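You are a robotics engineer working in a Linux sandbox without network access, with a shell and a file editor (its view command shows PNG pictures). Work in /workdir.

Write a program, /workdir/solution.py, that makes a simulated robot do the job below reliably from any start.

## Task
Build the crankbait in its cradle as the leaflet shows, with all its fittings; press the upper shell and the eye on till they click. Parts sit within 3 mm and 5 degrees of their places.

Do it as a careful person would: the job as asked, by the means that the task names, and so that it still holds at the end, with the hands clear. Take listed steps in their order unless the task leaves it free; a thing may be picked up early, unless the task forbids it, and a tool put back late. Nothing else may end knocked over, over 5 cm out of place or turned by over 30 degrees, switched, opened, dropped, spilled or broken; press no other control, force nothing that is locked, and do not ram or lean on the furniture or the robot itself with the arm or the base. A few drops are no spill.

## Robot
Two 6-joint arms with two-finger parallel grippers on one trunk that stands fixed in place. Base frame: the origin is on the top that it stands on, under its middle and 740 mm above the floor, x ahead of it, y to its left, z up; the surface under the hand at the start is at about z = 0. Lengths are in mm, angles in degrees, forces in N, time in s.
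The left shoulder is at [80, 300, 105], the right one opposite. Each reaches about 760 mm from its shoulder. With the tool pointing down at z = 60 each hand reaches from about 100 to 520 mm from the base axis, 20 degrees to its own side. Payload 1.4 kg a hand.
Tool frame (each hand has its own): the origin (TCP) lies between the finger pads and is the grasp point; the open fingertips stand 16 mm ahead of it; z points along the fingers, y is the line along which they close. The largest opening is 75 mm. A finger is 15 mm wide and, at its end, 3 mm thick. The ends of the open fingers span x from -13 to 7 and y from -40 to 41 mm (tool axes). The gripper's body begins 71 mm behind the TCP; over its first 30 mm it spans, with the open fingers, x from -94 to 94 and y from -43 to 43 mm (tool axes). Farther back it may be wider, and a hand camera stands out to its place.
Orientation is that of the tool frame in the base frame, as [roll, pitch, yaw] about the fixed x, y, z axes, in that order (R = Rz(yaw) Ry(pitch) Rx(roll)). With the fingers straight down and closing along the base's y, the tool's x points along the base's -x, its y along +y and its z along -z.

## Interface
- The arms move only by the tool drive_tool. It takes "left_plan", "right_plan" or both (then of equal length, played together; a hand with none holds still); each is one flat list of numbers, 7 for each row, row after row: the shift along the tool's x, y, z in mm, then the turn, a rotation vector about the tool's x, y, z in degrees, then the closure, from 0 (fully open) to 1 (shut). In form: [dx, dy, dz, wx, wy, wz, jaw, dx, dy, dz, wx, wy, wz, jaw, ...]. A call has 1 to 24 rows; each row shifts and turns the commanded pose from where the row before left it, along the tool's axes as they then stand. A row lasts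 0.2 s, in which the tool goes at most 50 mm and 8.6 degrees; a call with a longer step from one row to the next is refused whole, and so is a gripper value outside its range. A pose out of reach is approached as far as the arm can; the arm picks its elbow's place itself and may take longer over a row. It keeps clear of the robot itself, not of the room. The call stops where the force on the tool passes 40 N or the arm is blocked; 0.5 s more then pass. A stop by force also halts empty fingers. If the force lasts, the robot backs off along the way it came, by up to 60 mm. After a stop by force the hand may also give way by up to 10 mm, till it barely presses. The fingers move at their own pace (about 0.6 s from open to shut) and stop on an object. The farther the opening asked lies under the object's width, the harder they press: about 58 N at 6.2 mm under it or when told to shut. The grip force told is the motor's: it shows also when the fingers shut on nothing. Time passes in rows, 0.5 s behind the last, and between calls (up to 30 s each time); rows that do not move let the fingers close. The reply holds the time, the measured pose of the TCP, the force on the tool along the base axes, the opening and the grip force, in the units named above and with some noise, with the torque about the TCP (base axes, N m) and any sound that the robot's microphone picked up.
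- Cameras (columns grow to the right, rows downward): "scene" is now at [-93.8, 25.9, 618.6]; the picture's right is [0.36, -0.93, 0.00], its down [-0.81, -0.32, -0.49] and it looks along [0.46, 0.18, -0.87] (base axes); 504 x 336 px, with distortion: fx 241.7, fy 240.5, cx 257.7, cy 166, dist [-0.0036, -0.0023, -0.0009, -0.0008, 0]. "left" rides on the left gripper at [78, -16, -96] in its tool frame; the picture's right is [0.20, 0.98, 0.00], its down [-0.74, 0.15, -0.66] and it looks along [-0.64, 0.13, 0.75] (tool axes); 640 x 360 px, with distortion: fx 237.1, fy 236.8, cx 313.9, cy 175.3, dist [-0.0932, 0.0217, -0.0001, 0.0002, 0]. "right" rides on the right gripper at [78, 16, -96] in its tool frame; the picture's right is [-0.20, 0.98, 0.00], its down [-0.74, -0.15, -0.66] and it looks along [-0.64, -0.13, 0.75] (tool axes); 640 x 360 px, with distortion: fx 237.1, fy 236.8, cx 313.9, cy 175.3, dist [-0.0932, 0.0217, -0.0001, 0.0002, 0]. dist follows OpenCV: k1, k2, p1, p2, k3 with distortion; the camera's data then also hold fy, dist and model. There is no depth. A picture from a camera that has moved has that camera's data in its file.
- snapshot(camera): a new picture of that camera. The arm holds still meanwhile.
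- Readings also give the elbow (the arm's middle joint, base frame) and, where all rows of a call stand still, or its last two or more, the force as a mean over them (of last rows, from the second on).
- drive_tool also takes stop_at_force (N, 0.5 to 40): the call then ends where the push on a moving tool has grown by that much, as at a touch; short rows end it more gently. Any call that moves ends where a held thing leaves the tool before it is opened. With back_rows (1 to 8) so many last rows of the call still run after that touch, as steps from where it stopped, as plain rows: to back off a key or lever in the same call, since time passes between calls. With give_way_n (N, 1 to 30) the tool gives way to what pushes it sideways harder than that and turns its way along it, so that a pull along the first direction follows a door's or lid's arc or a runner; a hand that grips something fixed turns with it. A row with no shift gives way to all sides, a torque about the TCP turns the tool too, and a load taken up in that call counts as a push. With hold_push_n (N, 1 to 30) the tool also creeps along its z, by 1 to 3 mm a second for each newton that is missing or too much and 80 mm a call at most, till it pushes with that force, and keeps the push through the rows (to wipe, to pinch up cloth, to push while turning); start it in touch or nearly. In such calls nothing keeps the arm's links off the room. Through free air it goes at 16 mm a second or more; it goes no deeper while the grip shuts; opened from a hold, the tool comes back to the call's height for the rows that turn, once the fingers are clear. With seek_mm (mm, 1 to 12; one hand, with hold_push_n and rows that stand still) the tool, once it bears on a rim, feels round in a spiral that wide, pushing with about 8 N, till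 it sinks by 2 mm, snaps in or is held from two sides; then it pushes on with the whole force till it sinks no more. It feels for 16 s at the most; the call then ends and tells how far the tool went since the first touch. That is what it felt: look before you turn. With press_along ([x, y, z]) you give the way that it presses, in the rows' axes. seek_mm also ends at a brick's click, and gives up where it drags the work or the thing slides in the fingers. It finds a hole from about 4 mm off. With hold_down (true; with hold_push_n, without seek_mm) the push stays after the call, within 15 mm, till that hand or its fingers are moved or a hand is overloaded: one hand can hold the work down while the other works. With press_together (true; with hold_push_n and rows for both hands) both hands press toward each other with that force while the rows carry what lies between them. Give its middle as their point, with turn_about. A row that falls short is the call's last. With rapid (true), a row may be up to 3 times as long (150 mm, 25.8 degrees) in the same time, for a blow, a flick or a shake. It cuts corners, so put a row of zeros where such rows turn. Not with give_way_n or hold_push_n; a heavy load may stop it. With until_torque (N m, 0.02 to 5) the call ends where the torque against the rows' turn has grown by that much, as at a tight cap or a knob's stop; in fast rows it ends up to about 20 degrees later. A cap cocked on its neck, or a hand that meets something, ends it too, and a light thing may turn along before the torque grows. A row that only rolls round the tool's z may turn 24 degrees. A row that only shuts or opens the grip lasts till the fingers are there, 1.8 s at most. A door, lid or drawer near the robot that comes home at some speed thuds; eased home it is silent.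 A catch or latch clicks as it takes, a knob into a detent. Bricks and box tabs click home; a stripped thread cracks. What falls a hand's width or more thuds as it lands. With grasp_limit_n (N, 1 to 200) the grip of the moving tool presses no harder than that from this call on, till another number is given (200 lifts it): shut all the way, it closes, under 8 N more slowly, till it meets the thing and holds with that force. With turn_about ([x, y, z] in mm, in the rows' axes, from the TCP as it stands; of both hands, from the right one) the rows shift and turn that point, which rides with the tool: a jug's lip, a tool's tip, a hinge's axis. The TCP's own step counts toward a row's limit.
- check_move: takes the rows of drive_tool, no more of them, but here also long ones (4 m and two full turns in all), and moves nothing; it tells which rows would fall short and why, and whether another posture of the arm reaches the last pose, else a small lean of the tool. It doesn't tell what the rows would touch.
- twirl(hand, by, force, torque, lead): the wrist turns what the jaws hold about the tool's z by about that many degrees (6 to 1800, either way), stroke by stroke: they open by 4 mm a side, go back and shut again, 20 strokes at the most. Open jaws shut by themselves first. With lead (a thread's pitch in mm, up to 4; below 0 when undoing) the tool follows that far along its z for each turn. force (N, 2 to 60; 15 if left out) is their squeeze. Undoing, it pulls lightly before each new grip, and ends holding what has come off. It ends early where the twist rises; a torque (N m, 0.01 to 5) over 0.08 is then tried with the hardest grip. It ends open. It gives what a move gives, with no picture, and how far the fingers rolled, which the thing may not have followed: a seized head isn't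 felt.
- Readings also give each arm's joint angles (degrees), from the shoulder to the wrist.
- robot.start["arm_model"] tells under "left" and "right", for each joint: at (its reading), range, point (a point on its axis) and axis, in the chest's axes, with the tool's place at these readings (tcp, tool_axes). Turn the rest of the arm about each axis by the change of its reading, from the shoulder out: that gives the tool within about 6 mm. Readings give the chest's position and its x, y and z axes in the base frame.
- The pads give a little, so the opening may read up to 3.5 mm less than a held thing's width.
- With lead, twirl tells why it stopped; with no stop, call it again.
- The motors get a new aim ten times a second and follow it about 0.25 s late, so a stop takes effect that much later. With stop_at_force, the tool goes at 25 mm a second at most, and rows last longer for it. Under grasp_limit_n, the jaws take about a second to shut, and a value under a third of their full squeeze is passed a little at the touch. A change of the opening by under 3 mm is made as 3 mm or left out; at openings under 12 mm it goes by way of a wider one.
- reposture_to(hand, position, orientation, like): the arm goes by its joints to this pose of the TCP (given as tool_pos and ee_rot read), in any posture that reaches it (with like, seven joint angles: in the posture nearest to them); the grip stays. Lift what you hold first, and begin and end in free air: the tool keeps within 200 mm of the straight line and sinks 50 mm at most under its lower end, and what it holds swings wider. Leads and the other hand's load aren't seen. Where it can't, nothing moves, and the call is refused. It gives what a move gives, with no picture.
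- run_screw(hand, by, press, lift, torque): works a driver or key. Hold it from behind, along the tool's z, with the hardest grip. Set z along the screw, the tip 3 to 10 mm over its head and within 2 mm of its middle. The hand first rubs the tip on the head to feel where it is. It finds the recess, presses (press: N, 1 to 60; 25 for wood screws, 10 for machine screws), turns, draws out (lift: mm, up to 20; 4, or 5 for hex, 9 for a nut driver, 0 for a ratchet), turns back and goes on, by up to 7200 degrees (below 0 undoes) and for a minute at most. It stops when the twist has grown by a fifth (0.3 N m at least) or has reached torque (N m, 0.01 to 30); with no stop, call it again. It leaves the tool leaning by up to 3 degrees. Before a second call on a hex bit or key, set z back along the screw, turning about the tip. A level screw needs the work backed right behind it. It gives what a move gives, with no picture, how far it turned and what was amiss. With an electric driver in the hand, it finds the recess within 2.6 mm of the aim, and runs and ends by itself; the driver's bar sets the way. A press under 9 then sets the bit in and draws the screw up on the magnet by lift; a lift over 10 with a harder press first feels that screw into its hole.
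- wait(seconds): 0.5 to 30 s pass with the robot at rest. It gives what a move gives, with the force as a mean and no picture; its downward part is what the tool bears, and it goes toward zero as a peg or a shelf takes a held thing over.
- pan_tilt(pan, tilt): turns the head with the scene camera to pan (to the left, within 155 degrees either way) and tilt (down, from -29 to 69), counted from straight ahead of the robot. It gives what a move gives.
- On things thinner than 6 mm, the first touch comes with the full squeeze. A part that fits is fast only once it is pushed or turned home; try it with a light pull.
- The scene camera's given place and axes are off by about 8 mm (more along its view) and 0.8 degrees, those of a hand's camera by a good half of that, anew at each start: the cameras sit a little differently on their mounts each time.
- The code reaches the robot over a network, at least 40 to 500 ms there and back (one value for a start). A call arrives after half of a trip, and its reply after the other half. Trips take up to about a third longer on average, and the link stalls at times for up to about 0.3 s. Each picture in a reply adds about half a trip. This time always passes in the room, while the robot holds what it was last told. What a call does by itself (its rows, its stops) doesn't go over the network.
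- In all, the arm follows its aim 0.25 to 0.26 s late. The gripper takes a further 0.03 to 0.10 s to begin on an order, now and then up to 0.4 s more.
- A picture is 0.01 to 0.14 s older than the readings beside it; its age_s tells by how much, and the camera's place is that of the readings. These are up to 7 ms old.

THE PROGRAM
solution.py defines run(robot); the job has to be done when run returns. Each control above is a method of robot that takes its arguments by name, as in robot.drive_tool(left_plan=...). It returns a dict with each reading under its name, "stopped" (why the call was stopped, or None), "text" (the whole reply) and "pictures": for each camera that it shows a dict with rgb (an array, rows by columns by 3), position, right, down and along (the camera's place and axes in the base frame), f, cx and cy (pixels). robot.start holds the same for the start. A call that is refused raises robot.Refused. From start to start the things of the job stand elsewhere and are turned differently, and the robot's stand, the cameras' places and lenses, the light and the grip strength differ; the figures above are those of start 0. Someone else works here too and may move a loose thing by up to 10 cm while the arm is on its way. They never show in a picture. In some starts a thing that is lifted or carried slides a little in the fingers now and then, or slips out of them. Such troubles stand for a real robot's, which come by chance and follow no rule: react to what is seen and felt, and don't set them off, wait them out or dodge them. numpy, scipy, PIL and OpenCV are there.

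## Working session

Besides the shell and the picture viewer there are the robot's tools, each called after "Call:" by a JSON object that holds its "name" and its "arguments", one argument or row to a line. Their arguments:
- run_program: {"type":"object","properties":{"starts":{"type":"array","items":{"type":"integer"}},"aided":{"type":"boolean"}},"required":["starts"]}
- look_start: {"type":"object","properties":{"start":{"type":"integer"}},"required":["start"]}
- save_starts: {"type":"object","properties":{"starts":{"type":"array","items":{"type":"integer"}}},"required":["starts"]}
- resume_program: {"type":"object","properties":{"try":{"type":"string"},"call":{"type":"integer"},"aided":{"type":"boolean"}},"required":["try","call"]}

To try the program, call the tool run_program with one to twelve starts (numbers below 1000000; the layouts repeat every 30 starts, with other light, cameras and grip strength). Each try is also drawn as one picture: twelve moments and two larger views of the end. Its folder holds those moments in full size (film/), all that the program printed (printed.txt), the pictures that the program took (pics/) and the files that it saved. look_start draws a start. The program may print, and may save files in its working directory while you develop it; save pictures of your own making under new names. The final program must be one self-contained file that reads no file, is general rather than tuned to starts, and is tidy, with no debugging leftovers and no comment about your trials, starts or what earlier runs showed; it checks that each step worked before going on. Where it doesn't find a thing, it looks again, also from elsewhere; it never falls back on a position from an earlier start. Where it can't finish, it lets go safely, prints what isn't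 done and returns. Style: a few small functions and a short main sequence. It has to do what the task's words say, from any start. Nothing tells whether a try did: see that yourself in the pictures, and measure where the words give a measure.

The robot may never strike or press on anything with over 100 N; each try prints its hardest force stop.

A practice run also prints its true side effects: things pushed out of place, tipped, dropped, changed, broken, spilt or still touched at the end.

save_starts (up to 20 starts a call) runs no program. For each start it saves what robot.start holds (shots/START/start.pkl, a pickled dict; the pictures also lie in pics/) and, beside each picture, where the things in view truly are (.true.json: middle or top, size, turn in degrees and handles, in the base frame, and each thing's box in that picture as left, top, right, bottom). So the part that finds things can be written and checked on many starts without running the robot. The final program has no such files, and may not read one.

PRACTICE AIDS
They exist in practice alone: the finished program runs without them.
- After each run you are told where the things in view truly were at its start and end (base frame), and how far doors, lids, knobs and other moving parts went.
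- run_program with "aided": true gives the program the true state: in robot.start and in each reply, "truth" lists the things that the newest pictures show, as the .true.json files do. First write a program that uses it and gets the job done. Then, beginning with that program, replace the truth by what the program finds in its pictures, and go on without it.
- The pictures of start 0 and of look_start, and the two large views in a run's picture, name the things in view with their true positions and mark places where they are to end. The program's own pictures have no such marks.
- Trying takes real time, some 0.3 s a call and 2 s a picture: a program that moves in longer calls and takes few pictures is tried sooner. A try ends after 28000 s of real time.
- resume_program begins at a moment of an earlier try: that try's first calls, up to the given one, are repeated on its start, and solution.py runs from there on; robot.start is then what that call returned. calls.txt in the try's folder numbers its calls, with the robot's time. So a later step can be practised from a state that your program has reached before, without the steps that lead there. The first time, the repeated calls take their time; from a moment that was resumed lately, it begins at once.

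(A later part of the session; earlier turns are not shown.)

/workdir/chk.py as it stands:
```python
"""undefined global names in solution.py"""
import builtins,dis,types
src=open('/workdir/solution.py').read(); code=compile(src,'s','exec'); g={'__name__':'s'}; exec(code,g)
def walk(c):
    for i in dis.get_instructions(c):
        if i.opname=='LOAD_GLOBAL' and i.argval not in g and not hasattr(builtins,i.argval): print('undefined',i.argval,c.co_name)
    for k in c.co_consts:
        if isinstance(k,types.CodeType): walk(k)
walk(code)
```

```bash
cd /workdir && ls && wc -l src/*.py && cat mk.sh && cat x8.py && cat x_common.py
```

```text
ba.py
base0.py
base1.py
body.pkl
c1.py
c2.py
c3.py
c4.py
chk.py
cradle.pkl
dev.py
ds.pkl
ds.py
dv.py
e1.py
e2.py
e3.py
e4.py
ed.py
f1.py
f2.py
f3.py
geo.py
h1.py
hv.py
iv.py
jv.py
k1.py
k2.py
k3.py
k4.py
k5.py
k6.py
k7.py
k8.py
k9.py
kin.py
kk.py
kv.py
ld.py
lower.pkl
lv.py
m1.py
m10.py
m2.py
m3.py
m4.py
m5.py
m6.py
m6b.py
m7.py
m8.py
m8b.py
m9.py
mk.sh
mont.py
mv.py
o1.txt
o2.txt
obs.pkl
obs2.pkl
p1.py
p2.py
p3.py
pf.py
pics
q1.py
q2.py
q3.py
q4.py
q5.py
q6.py
q7.py
rp.py
runs
shots
sl.py
solution.py
src
src_ctx5
src_ctx7
start0
t1.py
t2.py
t3.py
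t4.py
tab.py
tm.py
upper.pkl
v
w1.py
w2.py
w3.py
w4.py
w5.py
w6.py
w7.py
w8.py
x1.py
x2.py
x3.py
x4.py
x5.py
x6.py
x7.py
x8.py
x_common.py
x_truth.py
   81 src/a_geo.py
  100 src/b_shape.py
  131 src/c_models.py
  209 src/d_fit.py
  262 src/e_arm.py
  154 src/f_parts.py
  103 src/g_bench.py
  166 src/h_plan.py
  303 src/i_find.py
  222 src/j_skills.py
   92 src/z_main.py
 1823 total
#!/bin/bash
# mk.sh exp.py : experiment build; mk.sh : final build
if [ -n "$1" ]; then cat src/[a-z]_*.py x_common.py "$@" > solution.py; else cat src/[a-z]_*.py > solution.py; fi
python3 -c "import ast;ast.parse(open('solution.py').read())"
python3 chk.py
CAP=800


import pickle, time, traceback, sys
np.set_printoptions(precision=1,suppress=True,linewidth=200)
CAP=900; TAG=['']; PEND=[]; OUT=[]; SAID=['']
_print=print
def print(*a):
    s=' '.join(str(x) for x in a)
    if s!=SAID[0]: _print(s)
    SAID[0]=s
def log(e,keep=False):
    if not OUT: OUT.append(open('log.pkl','wb'))
    PEND.append(e)
    while len(PEND)>12: pickle.dump(PEND.pop(0),OUT[0])
    OUT[0].flush()
def dump():
    while PEND: pickle.dump(PEND.pop(0),OUT[0])
    OUT[0].flush()
class Cap(Exception): pass
class Spy:
    """counts calls, keeps texts and truth"""
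    def __init__(s,robot,n=0): s.robot,s.start,s.n,s.truth,s.Refused=robot,robot.start,n,[],robot.Refused
    def __getattr__(s,name):
        if name.startswith('__'): raise AttributeError(name)
        def call(**kw):
            if s.n>=CAP: raise Cap()
            r=getattr(s.robot,name)(**kw); s.n+=1
            if name=='snapshot': s.truth=r.get('truth') or []
            else: s.last=r
            log(dict(kind=name,n=s.n,tag=TAG[0],kw=kw,where=sys._getframe(2).f_code.co_name+'<'+sys._getframe(3).f_code.co_name,r={k:v for k,v in r.items() if k not in('pictures','truth')}))
            if r.get('stopped') or 'heard' in r['text']: print('  #%d'%s.n,str(r.get('stopped') or '')[17:60],*[l[:50] for l in r['text'].split('\n') if 'heard' in l])
            return r
        return call
def note_(bench,text): log(dict(kind='note',n=bench.robot.n,tag=TAG[0],text=text))
_look=Bench.look
def _logged(bench,arm):
    p=_look(bench,arm)
    e=dict(kind='look',n=bench.robot.n,tag=TAG[0],where=sys._getframe(1).f_code.co_name+'<'+sys._getframe(2).f_code.co_name+'<'+sys._getframe(3).f_code.co_name,side=arm.side,rgb=cv2.imencode('.png',p.rgb)[1],cal=(p.focal,p.centre,p.lens),camera=p.camera,tool=arm.T,q=arm.q,aim=arm.aim+arm.trim,opening=arm.opening,push=arm.push,
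        T={t.name:t.T for t in bench.known()},seen=[t.name for t in bench.things if t.seen],truth=bench.robot.truth,fits=[],grip=arm.load.grip.T if arm.load else None)
    log(e); p.fits=e['fits']; return p
Bench.look=_logged
_locate=locate; _fit=fit
WSUNK,RSUNK,WLOOSE=WEIGHT.sunk,RATTLE.sunk,WEIGHT.loose
def note(picture,shape,f,guess):
    if hasattr(picture,'fits'): picture.fits.append(([k for k,v in globals().items() if v is shape][:1],f.T,f.score,f.count,guess))
    return f
def locate(picture,shape,guesses,cov,*a,**k): return note(picture,shape,_locate(picture,shape,guesses,cov,*a,**k),guesses[0])
def fit(views,T,*a,**k):
    f=_fit(views,T,*a,**k)
    return note(*views[-1],f,T) if sys._getframe(1).f_code.co_name in('track','seated') else f
_advance=advance; _run=run
def advance(bench,part):
    if TAG[0]!=part.name: _print('#%d'%bench.robot.n,part.name,end='; ')
    TAG[0]=part.name; _advance(bench,part)
def spied(name,show):
    f=globals()[name]
    def g(bench,*a):
        r=f(bench,*a); t=show(r,*a); note_(bench,name+' '+t)
        if r is not None and not r: _print(name[:4]+'-',end=' ')
        return r
    globals()[name]=g
for _n in('hook_in','work_in'): spied(_n,lambda r,arm,part,seat: '%s %s q %s'%(bool(r),seat.T[:3,:3].T@seat.miss(),arm.q.round()))
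spied('seated',lambda r,part: str(r)); spied('press',lambda r,part,spot: '%s %s'%(r,spot))
spied('set_down',lambda r,*a: _print('aside',end=' ') or '')
def run(robot):
    robot=Spy(robot)
    try: _run(robot)
    except Cap: print('cap')
    except Exception: print(traceback.format_exc()[-700:])
```

```bash
cd /workdir && cat src/a_geo.py src/b_shape.py src/c_models.py src/d_fit.py
```

```text
"""Builds the crankbait in its cradle, in the order of the leaflet.

Every thing is found by fitting its drawn shape to the edges in a hand camera's
picture. The arms are steered by those fits, since their own readings are off by
more than the half millimetre of play that the fittings have.
Lengths are in mm, angles in degrees; poses are 4 x 4 matrices.
"""
import contextlib
import functools
import itertools

import cv2
import numpy as np
from scipy.linalg import block_diag
from scipy.ndimage import gaussian_filter1d
from scipy.spatial import ConvexHull
from scipy.spatial.transform import Rotation

norm = np.linalg.norm
UP = np.array([0., 0., 1.])


class Trouble(Exception):
    """A step did not work."""


# ---------------------------------------------------------------- poses

def step(v):
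    """The pose made of a shift v[:3] and a rotation vector v[3:]."""
    T = np.eye(4)
    T[:3, :3] = cv2.Rodrigues(np.radians(np.array(v[3:], float)))[0]
    T[:3, 3] = v[:3]
    return T


def unstep(T):
    return np.r_[T[:3, 3], Rotation.from_matrix(T[:3, :3]).as_rotvec(degrees=True)]


def at(x=0., y=0., z=0., yaw=0.):
    return step([x, y, z, 0, 0, yaw])


def turn(x=0., y=0., z=0.):
    return step([0, 0, 0, x, y, z])


def frame(axes, origin):
    u, _, vt = np.linalg.svd(np.array(axes, float).T)
    T = at(*origin)
    T[:3, :3] = u @ vt
    return T


def inv(T):
    R = np.eye(4)
    R[:3, :3] = T[:3, :3].T
    R[:3, 3] = -T[:3, 3] @ T[:3, :3]
    return R


def moved(T, points):
    return np.asarray(points, float) @ T[:3, :3].T + T[:3, 3]


def unit(v):
    return v / (norm(v, axis=-1, keepdims=True) + 1e-12)


def yaw_of(T):
    return np.degrees(np.arctan2(T[1, 0], T[0, 0]))


def tilt_of(T):
    return np.degrees(np.arccos(np.clip(T[2, 2], -1, 1)))


def wrap(angle):
    return (angle + 180) % 360 - 180


# ---------------------------------------------------------------- shapes

def level(outline, z):
    return np.c_[np.array(outline, float), np.full(len(outline), z)]


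def closed(outline, z):
    return level([*outline, outline[0]], z)


def prism(outline, low, high):
    return np.vstack([level(outline, low), level(outline, high)])


def box(x0, x1, y0, y1):
    return [(x0, y0), (x1, y0), (x1, y1), (x0, y1)]


def circle(x, y, radius, n=16):
    a = np.arange(n) * 2 * np.pi / n
    return np.c_[x + radius * np.cos(a), y + radius * np.sin(a)]


def lathe(*rings):
    return np.vstack([level(circle(0, 0, radius, 24), z) for radius, z in rings])


def along(starts, ends, gap):
    """Points about a gap apart on the given segments, with their directions."""
    count = np.maximum(1, np.round(norm(ends - starts, axis=1) / gap)).astype(int)
    k = np.repeat(np.arange(len(count)), count)
    part = (np.arange(len(k)) - (np.cumsum(count) - count)[k] + .5) / count[k]
    return starts[k] + part[:, None] * (ends - starts)[k], unit(ends - starts)[k]


class Shape:
    """Convex solids, and lines drawn on them.

    A tint is the change of colour across an edge, from the inside outward or
    from the left of a line to its right; all zero if it may be any. Supports
    are further solids whose own edges are not looked for. Loose and sunk are the
    shapes that show of it on the table and in its seat.
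    """
    blur = 1

    def __init__(self, colour, solids, tint=None, lines=(), gap=1., supports=()):
        self.solids, self.supports = [np.array(s, float) for s in solids], list(supports)
        self.faces = [np.unique(ConvexHull(s).equations.round(6), axis=0) for s in self.solids]
        self.balls = [(s.mean(0), norm(s - s.mean(0), axis=1).max()) for s in self.solids]
        self.colour, self.tint, self.gap, self.loose, self.sunk = colour, tint, gap, self, self
        self.kind = 'steel' if self.blur > 1 else 'brass' if colour is BRASS else 'plain'
        self.bleed = .55 if colour is GREY and gap < 1 else .15
        inner = np.vstack([s.mean(0) + k * (s - s.mean(0)) for s in self.supports[:1] or self.solids for k in (.75, .45)])
        self.inner = inner[::len(inner) // 50 + 1]
        self.corners = np.vstack(self.solids + self.supports)
        self.middle, self.marks = (self.corners.min(0) + self.corners.max(0)) / 2, []
        for line, line_tint in lines:
            points, ways = along(line[:-1], line[1:], gap)
            self.marks.append((points, ways, np.tile(line_tint, (len(points), 1))))

    def hides(self, eye, points, margin=0., short=.6):
        """Which of the points have this shape between them and the eye."""
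        hidden, rays = np.zeros(len(points), bool), points - eye
        length = norm(rays, axis=1)
        for faces, (centre, radius) in zip(self.faces, self.balls):
            toward = centre - eye
            near = toward @ toward - (rays @ toward / length) ** 2 < (radius + 2 * abs(margin)) ** 2
            if near.any():
                rate = rays[near] @ faces[:, :3].T + 1e-9
                meet = (margin - faces[:, 3] - faces[:, :3] @ eye) / rate
                enter, leave = np.where(rate < 0, meet, 0).max(1), np.where(rate > 0, meet, np.inf).min(1)
                hidden[near] |= enter < np.minimum(leave, 1 - short / length[near])
        return hidden

    def facing(self, up):
        return self

    def edges(self, eye):
        """Points, directions and tints of the edges that show from the eye."""
        found = [(p[k], w[k], t[k]) for p, w, t in self.marks for k in [~self.hides(eye, p)]]
        for solid in self.solids if self.tint is not None else ():
            ahead = unit(solid.mean(0) - eye)
            side = unit(np.cross(ahead, [.31, .53, .79]))
            flat = (solid - eye) @ np.c_[side, np.cross(side, ahead)] / ((solid - eye) @ ahead)[:, None]
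            rim = solid[cv2.convexHull(flat.astype(np.float32), returnPoints=False).ravel()]
            points, ways = along(rim, np.roll(rim, -1, 0), self.gap)
            outside = points + .3 * unit(np.cross(points - eye, ways))
            k = ~self.hides(eye, outside, short=-1000)
            found.append((points[k], ways[k], np.tile(self.tint, (k.sum(), 1))))
        return [np.vstack(column) for column in zip(*found)]


class Steel(Shape):
    """A polished solid: its sides mirror the ground, and only what faces up shows grey, with a soft edge."""
    blur = 2

    def facing(self, up):
        heights = self.corners @ up
        return Shape(self.colour, [self.corners[heights > heights.max() - 4]], self.tint, gap=self.gap)


# ---------------------------------------------------------------- the things

ANY, LIGHTER, DARKER = (0, 0, 0), (1, 1, 1), (-1, -1, -1)
# A colour is a range of log(red / green) and of log(blue / green), both counted from the mat's.
MAT, WOOD = [(-.08, .075), (-.09, .06)], [(.3, .56), (-.36, -.02)]
GREY, CREAM, GREEN = [(.13, .28), (.1, .25)], [(.15, .3), (-.05, .09)], [(-.6, .5), (-1.6, -.38)]
BRASS, YELLOW = [(.1, .8), (-2, -.45)], [(.2, .65), (-2.5, -.5)]
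ORANGE, RED = [(.5, 1.4), (-1.4, .05)], [(.75, 2), (-.22, .3)]
FLANK = np.array([(-80, 3), (-77, 8), (-70, 14.5), (-58, 21), (-42, 25.5), (-25, 27), (-5, 26.5),
                  (17, 23.6), (38, 19.6), (58, 15.2), (80, 10)])
OUTLINE = np.vstack([FLANK * (1, -1), FLANK[::-1]])
POCKETS = [(-30, 2, 7.6), (-7, 2, 7.6), (15, 4, 6.1), (36, 3, 6.1)]
RECESSES = [(-19, -16.9), (24, -12.4)]
SLIT = at(-52.4, -9.3, 0, 225)
SOCKET = (-60.5, 4)
SLAB = prism(box(-90, 90, -100, 100), 0, 12)


def half_width(x):
    return np.interp(x, *FLANK.T)


def belly(x0, x1):
    return [(x, -half_width(x)) for x in (x0, *(x for x in FLANK[:, 0] if x0 < x < x1), x1)]


def lower_shell():
    """Origin in the middle of the flat face; x toward the tail, the belly at -y."""
    rim = [(-80, 3), *belly(-80, -63.5)], [*belly(-60.5, -21.5)]
    for (x, y), end in zip(RECESSES, (21.5, 80)):
        rim[1].extend((x + u, y + v) for u, v in [(-2.5, -3.5), (-8.5, -3.5), (-8.5, 3.5),
                                                  (8.5, 3.5), (8.5, -3.5), (2.5, -3.5)])
        rim[1].extend(belly(x + 2.5, end))
    tail = [(80, 3.5), (71.5, 3.5), (71.5, 7), (64.5, 7)]
    rim[1].extend([*np.array(tail) * (1, -1), *tail[::-1], *FLANK[::-1]])
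    slit = moved(SLIT, level([(11, -1.75), (0, -1.75), (0, 1.75), (11, 1.75)], 0))
    lines = [level(r, 0) for r in rim] + [slit] + [closed(circle(*p)[::-1], 0) for p in POCKETS]
    pegs = [prism(circle(x, y, 2.5, 8), 0, 5) for x, y in [(-48, 11), (54, 0)]]
    return Shape(CREAM, [prism(OUTLINE, -14, 0), *pegs], lines=[(line, (-.6, -.6, -1)) for line in lines], gap=1.5)


def upper_shell():
    """Origin in the middle of the flat face, which lies downward."""
    body = np.vstack([prism(OUTLINE, 0, 7.6), level(OUTLINE * (.996, .972), 11.5), level(OUTLINE * (.96, .885), 14)])
    lines = [(closed(circle(*SOCKET, 6.5, 24), 14), (-.5, 1, -.5))]
    for x in -28 + 18.1 * np.arange(6):
        y = .8 * half_width(x)
        lines += [(level([(x + 3, -6), (x + 1.9, 0), (x + 1.9 + .098 * y, y)], 14), (.3, 1, 0)),
                  (level([(x - 1 - .156 * y, y), (x - 1, 0), (x + 1.1, -6)], 14), (.3, 1, 0))]
    return Shape(GREEN, [body], ANY, lines, gap=2)


def cradle():
    """Origin on the table under the shell's middle."""
    pins = [prism(circle(x, y, 4, 12), 10, 18) for x, y in
            [(-84.5, 0), (-40, 30.5), (-40, -30.5), (48, 22.2), (48, -22.2)]]
    lines = [(closed(box(-112, 135.5, -49, 49), 10), (-1, 0, -.6)), (closed(OUTLINE, 10), ANY)]
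    return Shape(GREY, [*pins, prism(box(80.7, 111, -5, 5), 10, 21)], LIGHTER, lines, 2.5,
                 [prism(box(-113, 137, -50, 50), 0, 10)])


def board():
    """The board of the fittings; origin on the table under its middle."""
    rings = [prism(circle(x, 70, radius, 24), 12.3, 16.4) for x, radius in [(-68, 12), (-22, 12), (24, 10.5), (68, 10.5)]]
    rails = prism(box(-67, -37, 0, 12), 12, 18)
    return Shape(WOOD, rings, (1, .5, 0), [(closed(box(-89.5, 89.5, -99.5, 99.5), 11.7), (-1, 0, 0))], 2.5, [SLAB, rails])


def hanger():
    """Origin under the middle of the T head; the ring lies toward -y."""
    turns = np.radians(np.linspace(-19, -341, 18))
    ring = np.c_[6.1 * np.sin(turns), 6.1 * np.cos(turns) - 17.5]
    rim = [*ring, (2, -3), (8, -3), (8, 3), (-8, 3), (-8, -3), (-2, -3)]
    solids = [prism(p, 0, 2.5) for p in (box(-8, 8, -3, 3), box(-2, 2, -13, 0), ring)]
    lines = closed(rim, 2.5), closed(circle(0, -17.5, 3.5)[::-1], 2.5)
    return Shape(GREY, solids, lines=[(line, ANY) for line in lines], gap=.7)


def fin():
    """Origin under the front of the T head; the blade lies toward +x."""
    blades = [[(17, -side), (17, 8 * side), (45, 22 * side), (59, 22 * side), (49, 0)] for side in (1, -1)]
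    return Shape(RED, [prism(p, 0, 3) for p in (box(0, 6, -6.5, 6.5), box(1, 18, -3, 3), *blades)], (-.28, 1, 0))


def lip():
    """Stands on edge; origin in the middle of the tab's end, the blade toward +x."""
    half = np.array([(15.3, 10.8), (21, 14), (40, 14), (46, 9.8), (48, 0)])
    plates = box(0, 17, -10.8, 10.8), [*half, *half * (1, -1)]
    creases = [(np.array([(x, -1.1, z * side), (x, 1.1, z * side)]), ANY)
               for x, z in [(0, 10.8), *half[1:]] for side in (1, -1)]
    return Shape(ORANGE, [prism(p, -1.4, 1.4)[:, [0, 2, 1]] for p in plates], (-1, 1.2, -.3), 2 * creases)


def eye():
    body = lathe((4.7, 0), (5.9, 2), (6, 4.5), (5.7, 7), (4.3, 8))
    return Shape(YELLOW, [body], (-.2, -.5, 1), [(closed(circle(0, 0, 3.3), 8), (1, 1, 0))], gap=.7)


def slug(radius, colour, tint):
    """A weight or rattle; origin in the middle of its foot."""
    rim = circle(0, 0, radius - 1.15, 24)
    ends = [(closed(rim, 20), (-.5, -.5, -1)), (closed(rim[::-1], 0), (-.5, -.5, -1))] if colour is GREY else []
    shape = Shape(colour, [lathe((radius - 1, 0), (radius, 1), (radius, 19), (radius - 1, 20))], tint, ends, .8)
    shape.loose = Steel(GREY, shape.solids, DARKER, gap=.8) if colour is GREY else shape
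    shape.sunk = Shape(colour, [lathe((radius + .6, 10.5), (radius, 19), (radius - 1, 20))], tint, gap=.8)
    return shape


def fingers(opening):
    """The two fingers, in the tool frame."""
    cuts = [(16, 7, -4.5, 0, 0, 2.8), (-9, 6.4, -27, .8, 1.2, 7.7), (-30, 6.5, -47, 1.6, 2.4, 16.2)]
    solids = []
    for side in (1, -1):
        rings = [[(x, side * (opening / 2 + y), z) for x, y in [(near, a), (near, thick), (far, b), (far, b + 2)]]
                 for z, near, far, a, b, thick in cuts]
        solids += [rings[0] + rings[1], rings[1] + rings[2]]
    return Shape(None, solids, ANY, gap=1.5)


def palm(opening):
    """What of the hand lies behind the fingers and may stand in a picture."""
    return Shape(None, [[(x, side * (opening / 2 + y), z) for z, far, thick in [(-29, -47, 17), (-46, -70, 30), (-75, -70, 30)]
                   for x in (9, far) for y in (0, thick)] for side in (1, -1)] + [prism(box(-94, 9, -50, 50), -100, -44)])


LOWER, UPPER, CRADLE, BOARD = lower_shell(), upper_shell(), cradle(), board()
RINGS = Shape(None, BOARD.solids, LIGHTER, gap=2)
HANGER, FIN, LIP, EYE = hanger(), fin(), lip(), eye()
WEIGHT, RATTLE = slug(6.9, GREY, LIGHTER), slug(5.5, BRASS, (-.25, 0, 1))

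# ---------------------------------------------------------------- fitting shapes to pictures

SURE = .45


class Picture:
    """A picture, where its camera stood, and what stands in the way in it."""

    def __init__(self, data, camera=None):
        self.rgb = data['rgb']
        self.focal = np.array([data['f'], data.get('fy', data['f'])])
        self.centre = np.array([data['cx'], data['cy']])
        self.lens = np.array(data.get('dist', np.zeros(5)), float)
        self.size = np.array(self.rgb.shape[1::-1])
        told = frame([data['right'], data['down'], data['along']], data['position'])
        self.camera = told if camera is None else camera
        self.screens, self.above = [], None
        red, green, blue = cv2.split(np.log(cv2.GaussianBlur(np.float32(self.rgb), (0, 0), .7) + 8))
        self.hue = cv2.merge([red - green, blue - green])
        mat = within(self.hue, [(-.5, -.1), (-.4, .1)]) & (self.rgb[..., 1] > 40)
        self.hue -= np.median(self.hue[::3, ::3][mat[::3, ::3]], axis=0)
        self.hue[self.rgb[..., 1] > 238] = np.mean(BRASS, 1)

    @functools.lru_cache(4)
    def image(self, kind, soft=0):
        """The image to look for edges in: softened by so much, or else in linear light.

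        Steel is told by its hue alone, and brass gets its colour back where it glares.
        """
        image = np.float32(self.rgb)
        if kind == 'steel':
            image[:] = np.interp(self.hue[..., 1:], (0, .2), (180, 220))
        elif kind == 'brass':
            glare = grown(np.interp(image[..., 1], (225, 242), (0, 1)), 1)
            image[..., 2] *= cv2.GaussianBlur(1 - glare, (0, 0), .7)
        return cv2.GaussianBlur(image, (0, 0), soft) if soft else cv2.pow(image / 255, 2.2)

    def likeness(self, shape, T, shifts=np.zeros((1, 2))):
        """The share of a shape that has its colour, at each shift."""
        points = moved(T, shape.facing(T[2, :3]).inner)
        uv = self.pixels(points[self.shows(points, but=shape)])
        if shape.colour is None or len(uv) < 5:
            return np.ones(len(shifts))
        return within(sample(self.hue, uv[:, None] + shifts), shape.colour).mean(0)

    @property
    def eye(self):
        return self.camera[:3, 3]

    def pixels(self, points):
        p = moved(inv(self.camera), points)
        depth = np.maximum(p[..., 2], 1e-3)
        x, y = np.clip(p[..., 0] / depth, -3, 3), np.clip(p[..., 1] / depth, -3, 3)
        k1, k2, p1, p2, _ = self.lens
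        r = x * x + y * y
        grow = 1 + k1 * r + k2 * r * r
        return np.stack([x * grow + 2 * p1 * x * y + p2 * (r + 2 * x * x),
                         y * grow + 2 * p2 * x * y + p1 * (r + 2 * y * y)], -1) * self.focal + self.centre

    def rays(self, pixels):
        K = np.diag([*self.focal, 1.])
        K[:2, 2] = self.centre
        flat = cv2.undistortPointsIter(np.array(pixels, float).reshape(-1, 1, 2), K, self.lens,
                                       None, None, (3, 30, 1e-6))[:, 0]
        return unit(np.c_[flat, np.ones(len(flat))] @ self.camera[:3, :3].T)

    def on_level(self, pixels, z):
        rays = self.rays(pixels)
        return self.eye + rays * (z - self.eye[2]) / np.minimum(rays[:, 2:], -1e-3)

    def shows(self, points, but=None, border=4):
        """Which points are in the frame and behind none of the screens."""
        uv = self.pixels(points)
        seen = ((uv > border) & (uv < self.size - 1 - border)).all(1)
        for shape, T, margin in self.screens:
            if shape is not but:
                seen &= ~shape.hides(moved(inv(T), self.eye), moved(inv(T), points), margin)
        return seen

    def edges(self, shape, T):
        """A shape's visible edges: their points on it, pixels, normals and tints."""
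        points, ways, tints = shape.facing(T[2, :3]).edges(moved(inv(T), self.eye))
        k = self.shows(moved(T, points), but=shape)
        uv = self.pixels(moved(T, points[k]))
        way = unit(self.pixels(moved(T, points[k] + .1 * ways[k])) - uv)
        return points[k], uv, np.c_[-way[:, 1], way[:, 0]], tints[k]


def within(hue, colour):
    return cv2.inRange(hue, *np.transpose(colour)) > 0


def grown(image, radius):
    return cv2.dilate(image, cv2.getStructuringElement(cv2.MORPH_ELLIPSE, (2 * radius + 1,) * 2))


def sample(image, uv, how=cv2.INTER_LINEAR):
    return cv2.remap(image, np.ascontiguousarray(uv, np.float32), None, how, borderMode=cv2.BORDER_REPLICATE)


def contrast(slope, tints):
    """The strength of colour slopes (edge, place, colour) of the kind that the tints ask."""
    strength, free = (slope @ np.float32(unit(tints))[..., None])[..., 0], ~tints.any(1)
    strength[free] = np.sqrt(slope[free] ** 2 @ np.ones(3, np.float32))
    return strength


def find_edges(image, uv, normals, tints, reach):
    """How far along each normal the edge truly lies, and how much to trust that."""
    s = np.arange(-reach - 3, reach + 3.01, .25)
    line = uv[:, None] + s[:, None] * normals[:, None]
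    aside = normals[:, None, ::-1] * [.6, -.6]
    light = sum(sample(image, line + k * aside, cv2.INTER_CUBIC) for k in (-1, 0, 1)) / 3
    shade = np.maximum(light, 1e-6) ** (1 / 2.2) * 255
    strength = contrast(4 * gaussian_filter1d(shade, 2, axis=1, order=1), tints)
    peak = (strength >= np.roll(strength, 1, 1)) & (strength >= np.roll(strength, -1, 1)) & (abs(s) <= reach)
    rank = np.sqrt(np.maximum(strength, 0)) * np.exp(-.7 * (s / reach) ** 2) * peak
    k, rows = rank.argmax(1), np.arange(len(uv))
    slope = gaussian_filter1d(light, 2, axis=1, order=1)
    inside = shade[rows, np.maximum(k - 8, 0)] + 10
    kind = np.where(tints.any(1)[:, None], tints / inside ** 1.2, slope[rows, k])
    slope = np.maximum(np.einsum('ijk,ik->ij', slope, kind), 0) + 1e-15
    offset = s[k]
    for _ in range(4):
        weight = slope * np.exp(-.5 * (s - offset[:, None]) ** 2)
        offset = weight @ s / weight.sum(1)
    trust = np.clip((strength[rows, k] - 2.5) / 8, 0, 1) * peak[rows, k] * (abs(offset - s[k]) < 1)
    glare = ((shade.min(2) > 250) & (abs(s - offset[:, None]) < 2)).any(1)
    return offset, trust * np.where(glare, .3, 1)


class Fit:
    """A pose, the share of the edges that bear it out, and how well it is known."""

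    def __init__(self, T, score=0., count=0, cov=None):
        self.T, self.score, self.count, self.cov = T, score, count, cov


def best(fits):
    return max(fits, key=lambda found: found.score, default=Fit(None))


def spread(*sigmas):
    return np.diag(np.square(np.array(sigmas, float)))


def upright(T, *sigmas):
    """A spread along the base's axes, told in the axes of a pose."""
    R = block_diag(T[:3, :3], T[:3, :3])
    return R.T @ spread(*sigmas) @ R


def fit(views, T, cov, reaches=(4, 3, 2, 1.5), prior=None):
    """Moves a pose till its shape's edges lie on those in the views (picture, shape).

    One more unknown for each view takes up that all edges may seem a little too far out.
    """
    prior = T if prior is None else prior
    blur, bleeds = views[0][1].blur, np.eye(len(views))
    firmness = np.linalg.inv(block_diag(cov, views[0][1].bleed ** 2 * bleeds))
    for reach in reaches:
        J, miss, trust = [np.zeros((0, len(firmness)))], [[]], [[]]
        for (picture, shape), bleed in zip(views, bleeds):
            points, uv, normals, tints = picture.edges(shape, T)
            if len(points):
                offset, weight = find_edges(picture.image(shape.kind), uv, normals, tints, reach + blur - 1)
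                nudged = picture.pixels(moved(T, points[:, None] + .01 * np.eye(3)))
                pull = np.einsum('ijk,ik->ij', nudged - uv[:, None], normals) / .01
                J.append(np.c_[pull, np.radians(np.cross(points, pull)), np.tile(bleed, (len(uv), 1))])
                miss.append(offset)
                trust.append(weight)
        J, miss, trust = np.vstack(J), np.concatenate(miss), np.concatenate(trust)
        off, change = np.r_[unstep(inv(prior) @ T), 0 * bleeds[0]], np.zeros(len(firmness))
        for width in blur * np.geomspace(reach, max(.3, reach / 5), 5):
            weight = trust / (1 + ((miss - J @ change) / width) ** 2) ** 2 / (.4 * blur ** 2) ** 2
            H = J.T @ (weight[:, None] * J) + firmness
            change = np.linalg.solve(H, J.T @ (weight * miss) - firmness @ off)
        T = T @ step(change[:6])
    agree = np.minimum(1, 2 * trust) * np.exp(-((miss - J @ change) / (.8 * blur)) ** 4)
    colour = min(1, 6 / blur ** 2 * max(picture.likeness(shape, T)[0] for picture, shape in views))
    return Fit(T, colour * agree.sum() / max(len(agree), 15), len(agree), np.linalg.inv(H)[:6, :6])


def slide(picture, shape, T, reach):
    """The best shift of a shape across the picture, up to a reach in pixels: (score, pose)."""
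    points, uv, normals, tints = picture.edges(shape, T)
    if len(points) < 10:
        return 0., T
    k = np.linspace(0, len(points) - 1, min(len(points), 120)).astype(int)
    uv, normals, tints = uv[k], normals[k], tints[k]
    stride = 1 if reach < 16 else 2
    s = np.arange(-reach, reach + 1, stride)
    shifts = np.stack(np.meshgrid(s, s), -1).reshape(-1, 2)
    soft = picture.image(shape.kind, .5 + .6 * stride)
    outer, inner = (sample(soft, np.float32(uv + side * normals)[:, None] + np.float32(shifts)) for side in (1, -1))
    score = np.tanh(contrast(outer - inner, tints) / 14).mean(0) - .05 * (shifts ** 2).sum(1) / reach ** 2
    score += .8 * np.minimum(picture.likeness(shape, T, shifts), .25)
    a, b = picture.rays([uv.mean(0), uv.mean(0) + shifts[score.argmax()]])
    return score.max(), at(*picture.eye) @ turn(*np.degrees(np.cross(a, b))) @ at(*-picture.eye) @ T


def locate(picture, shape, guesses, cov, reach=12, keep=3):
    """The best fit of a shape near any of the guessed poses, with a spread in its own axes or sigmas in the base's."""
    slid = sorted(((*slide(picture, shape, T, reach), T) for T in guesses), key=lambda s: -s[0])
    fits = [fit([(picture, shape)], T, cov if np.ndim(cov) == 2 else upright(guess, *cov), (6, 4, 3, 2, 1.5), guess)
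            for _, T, guess in slid[:keep]]
    return best(fits)
```

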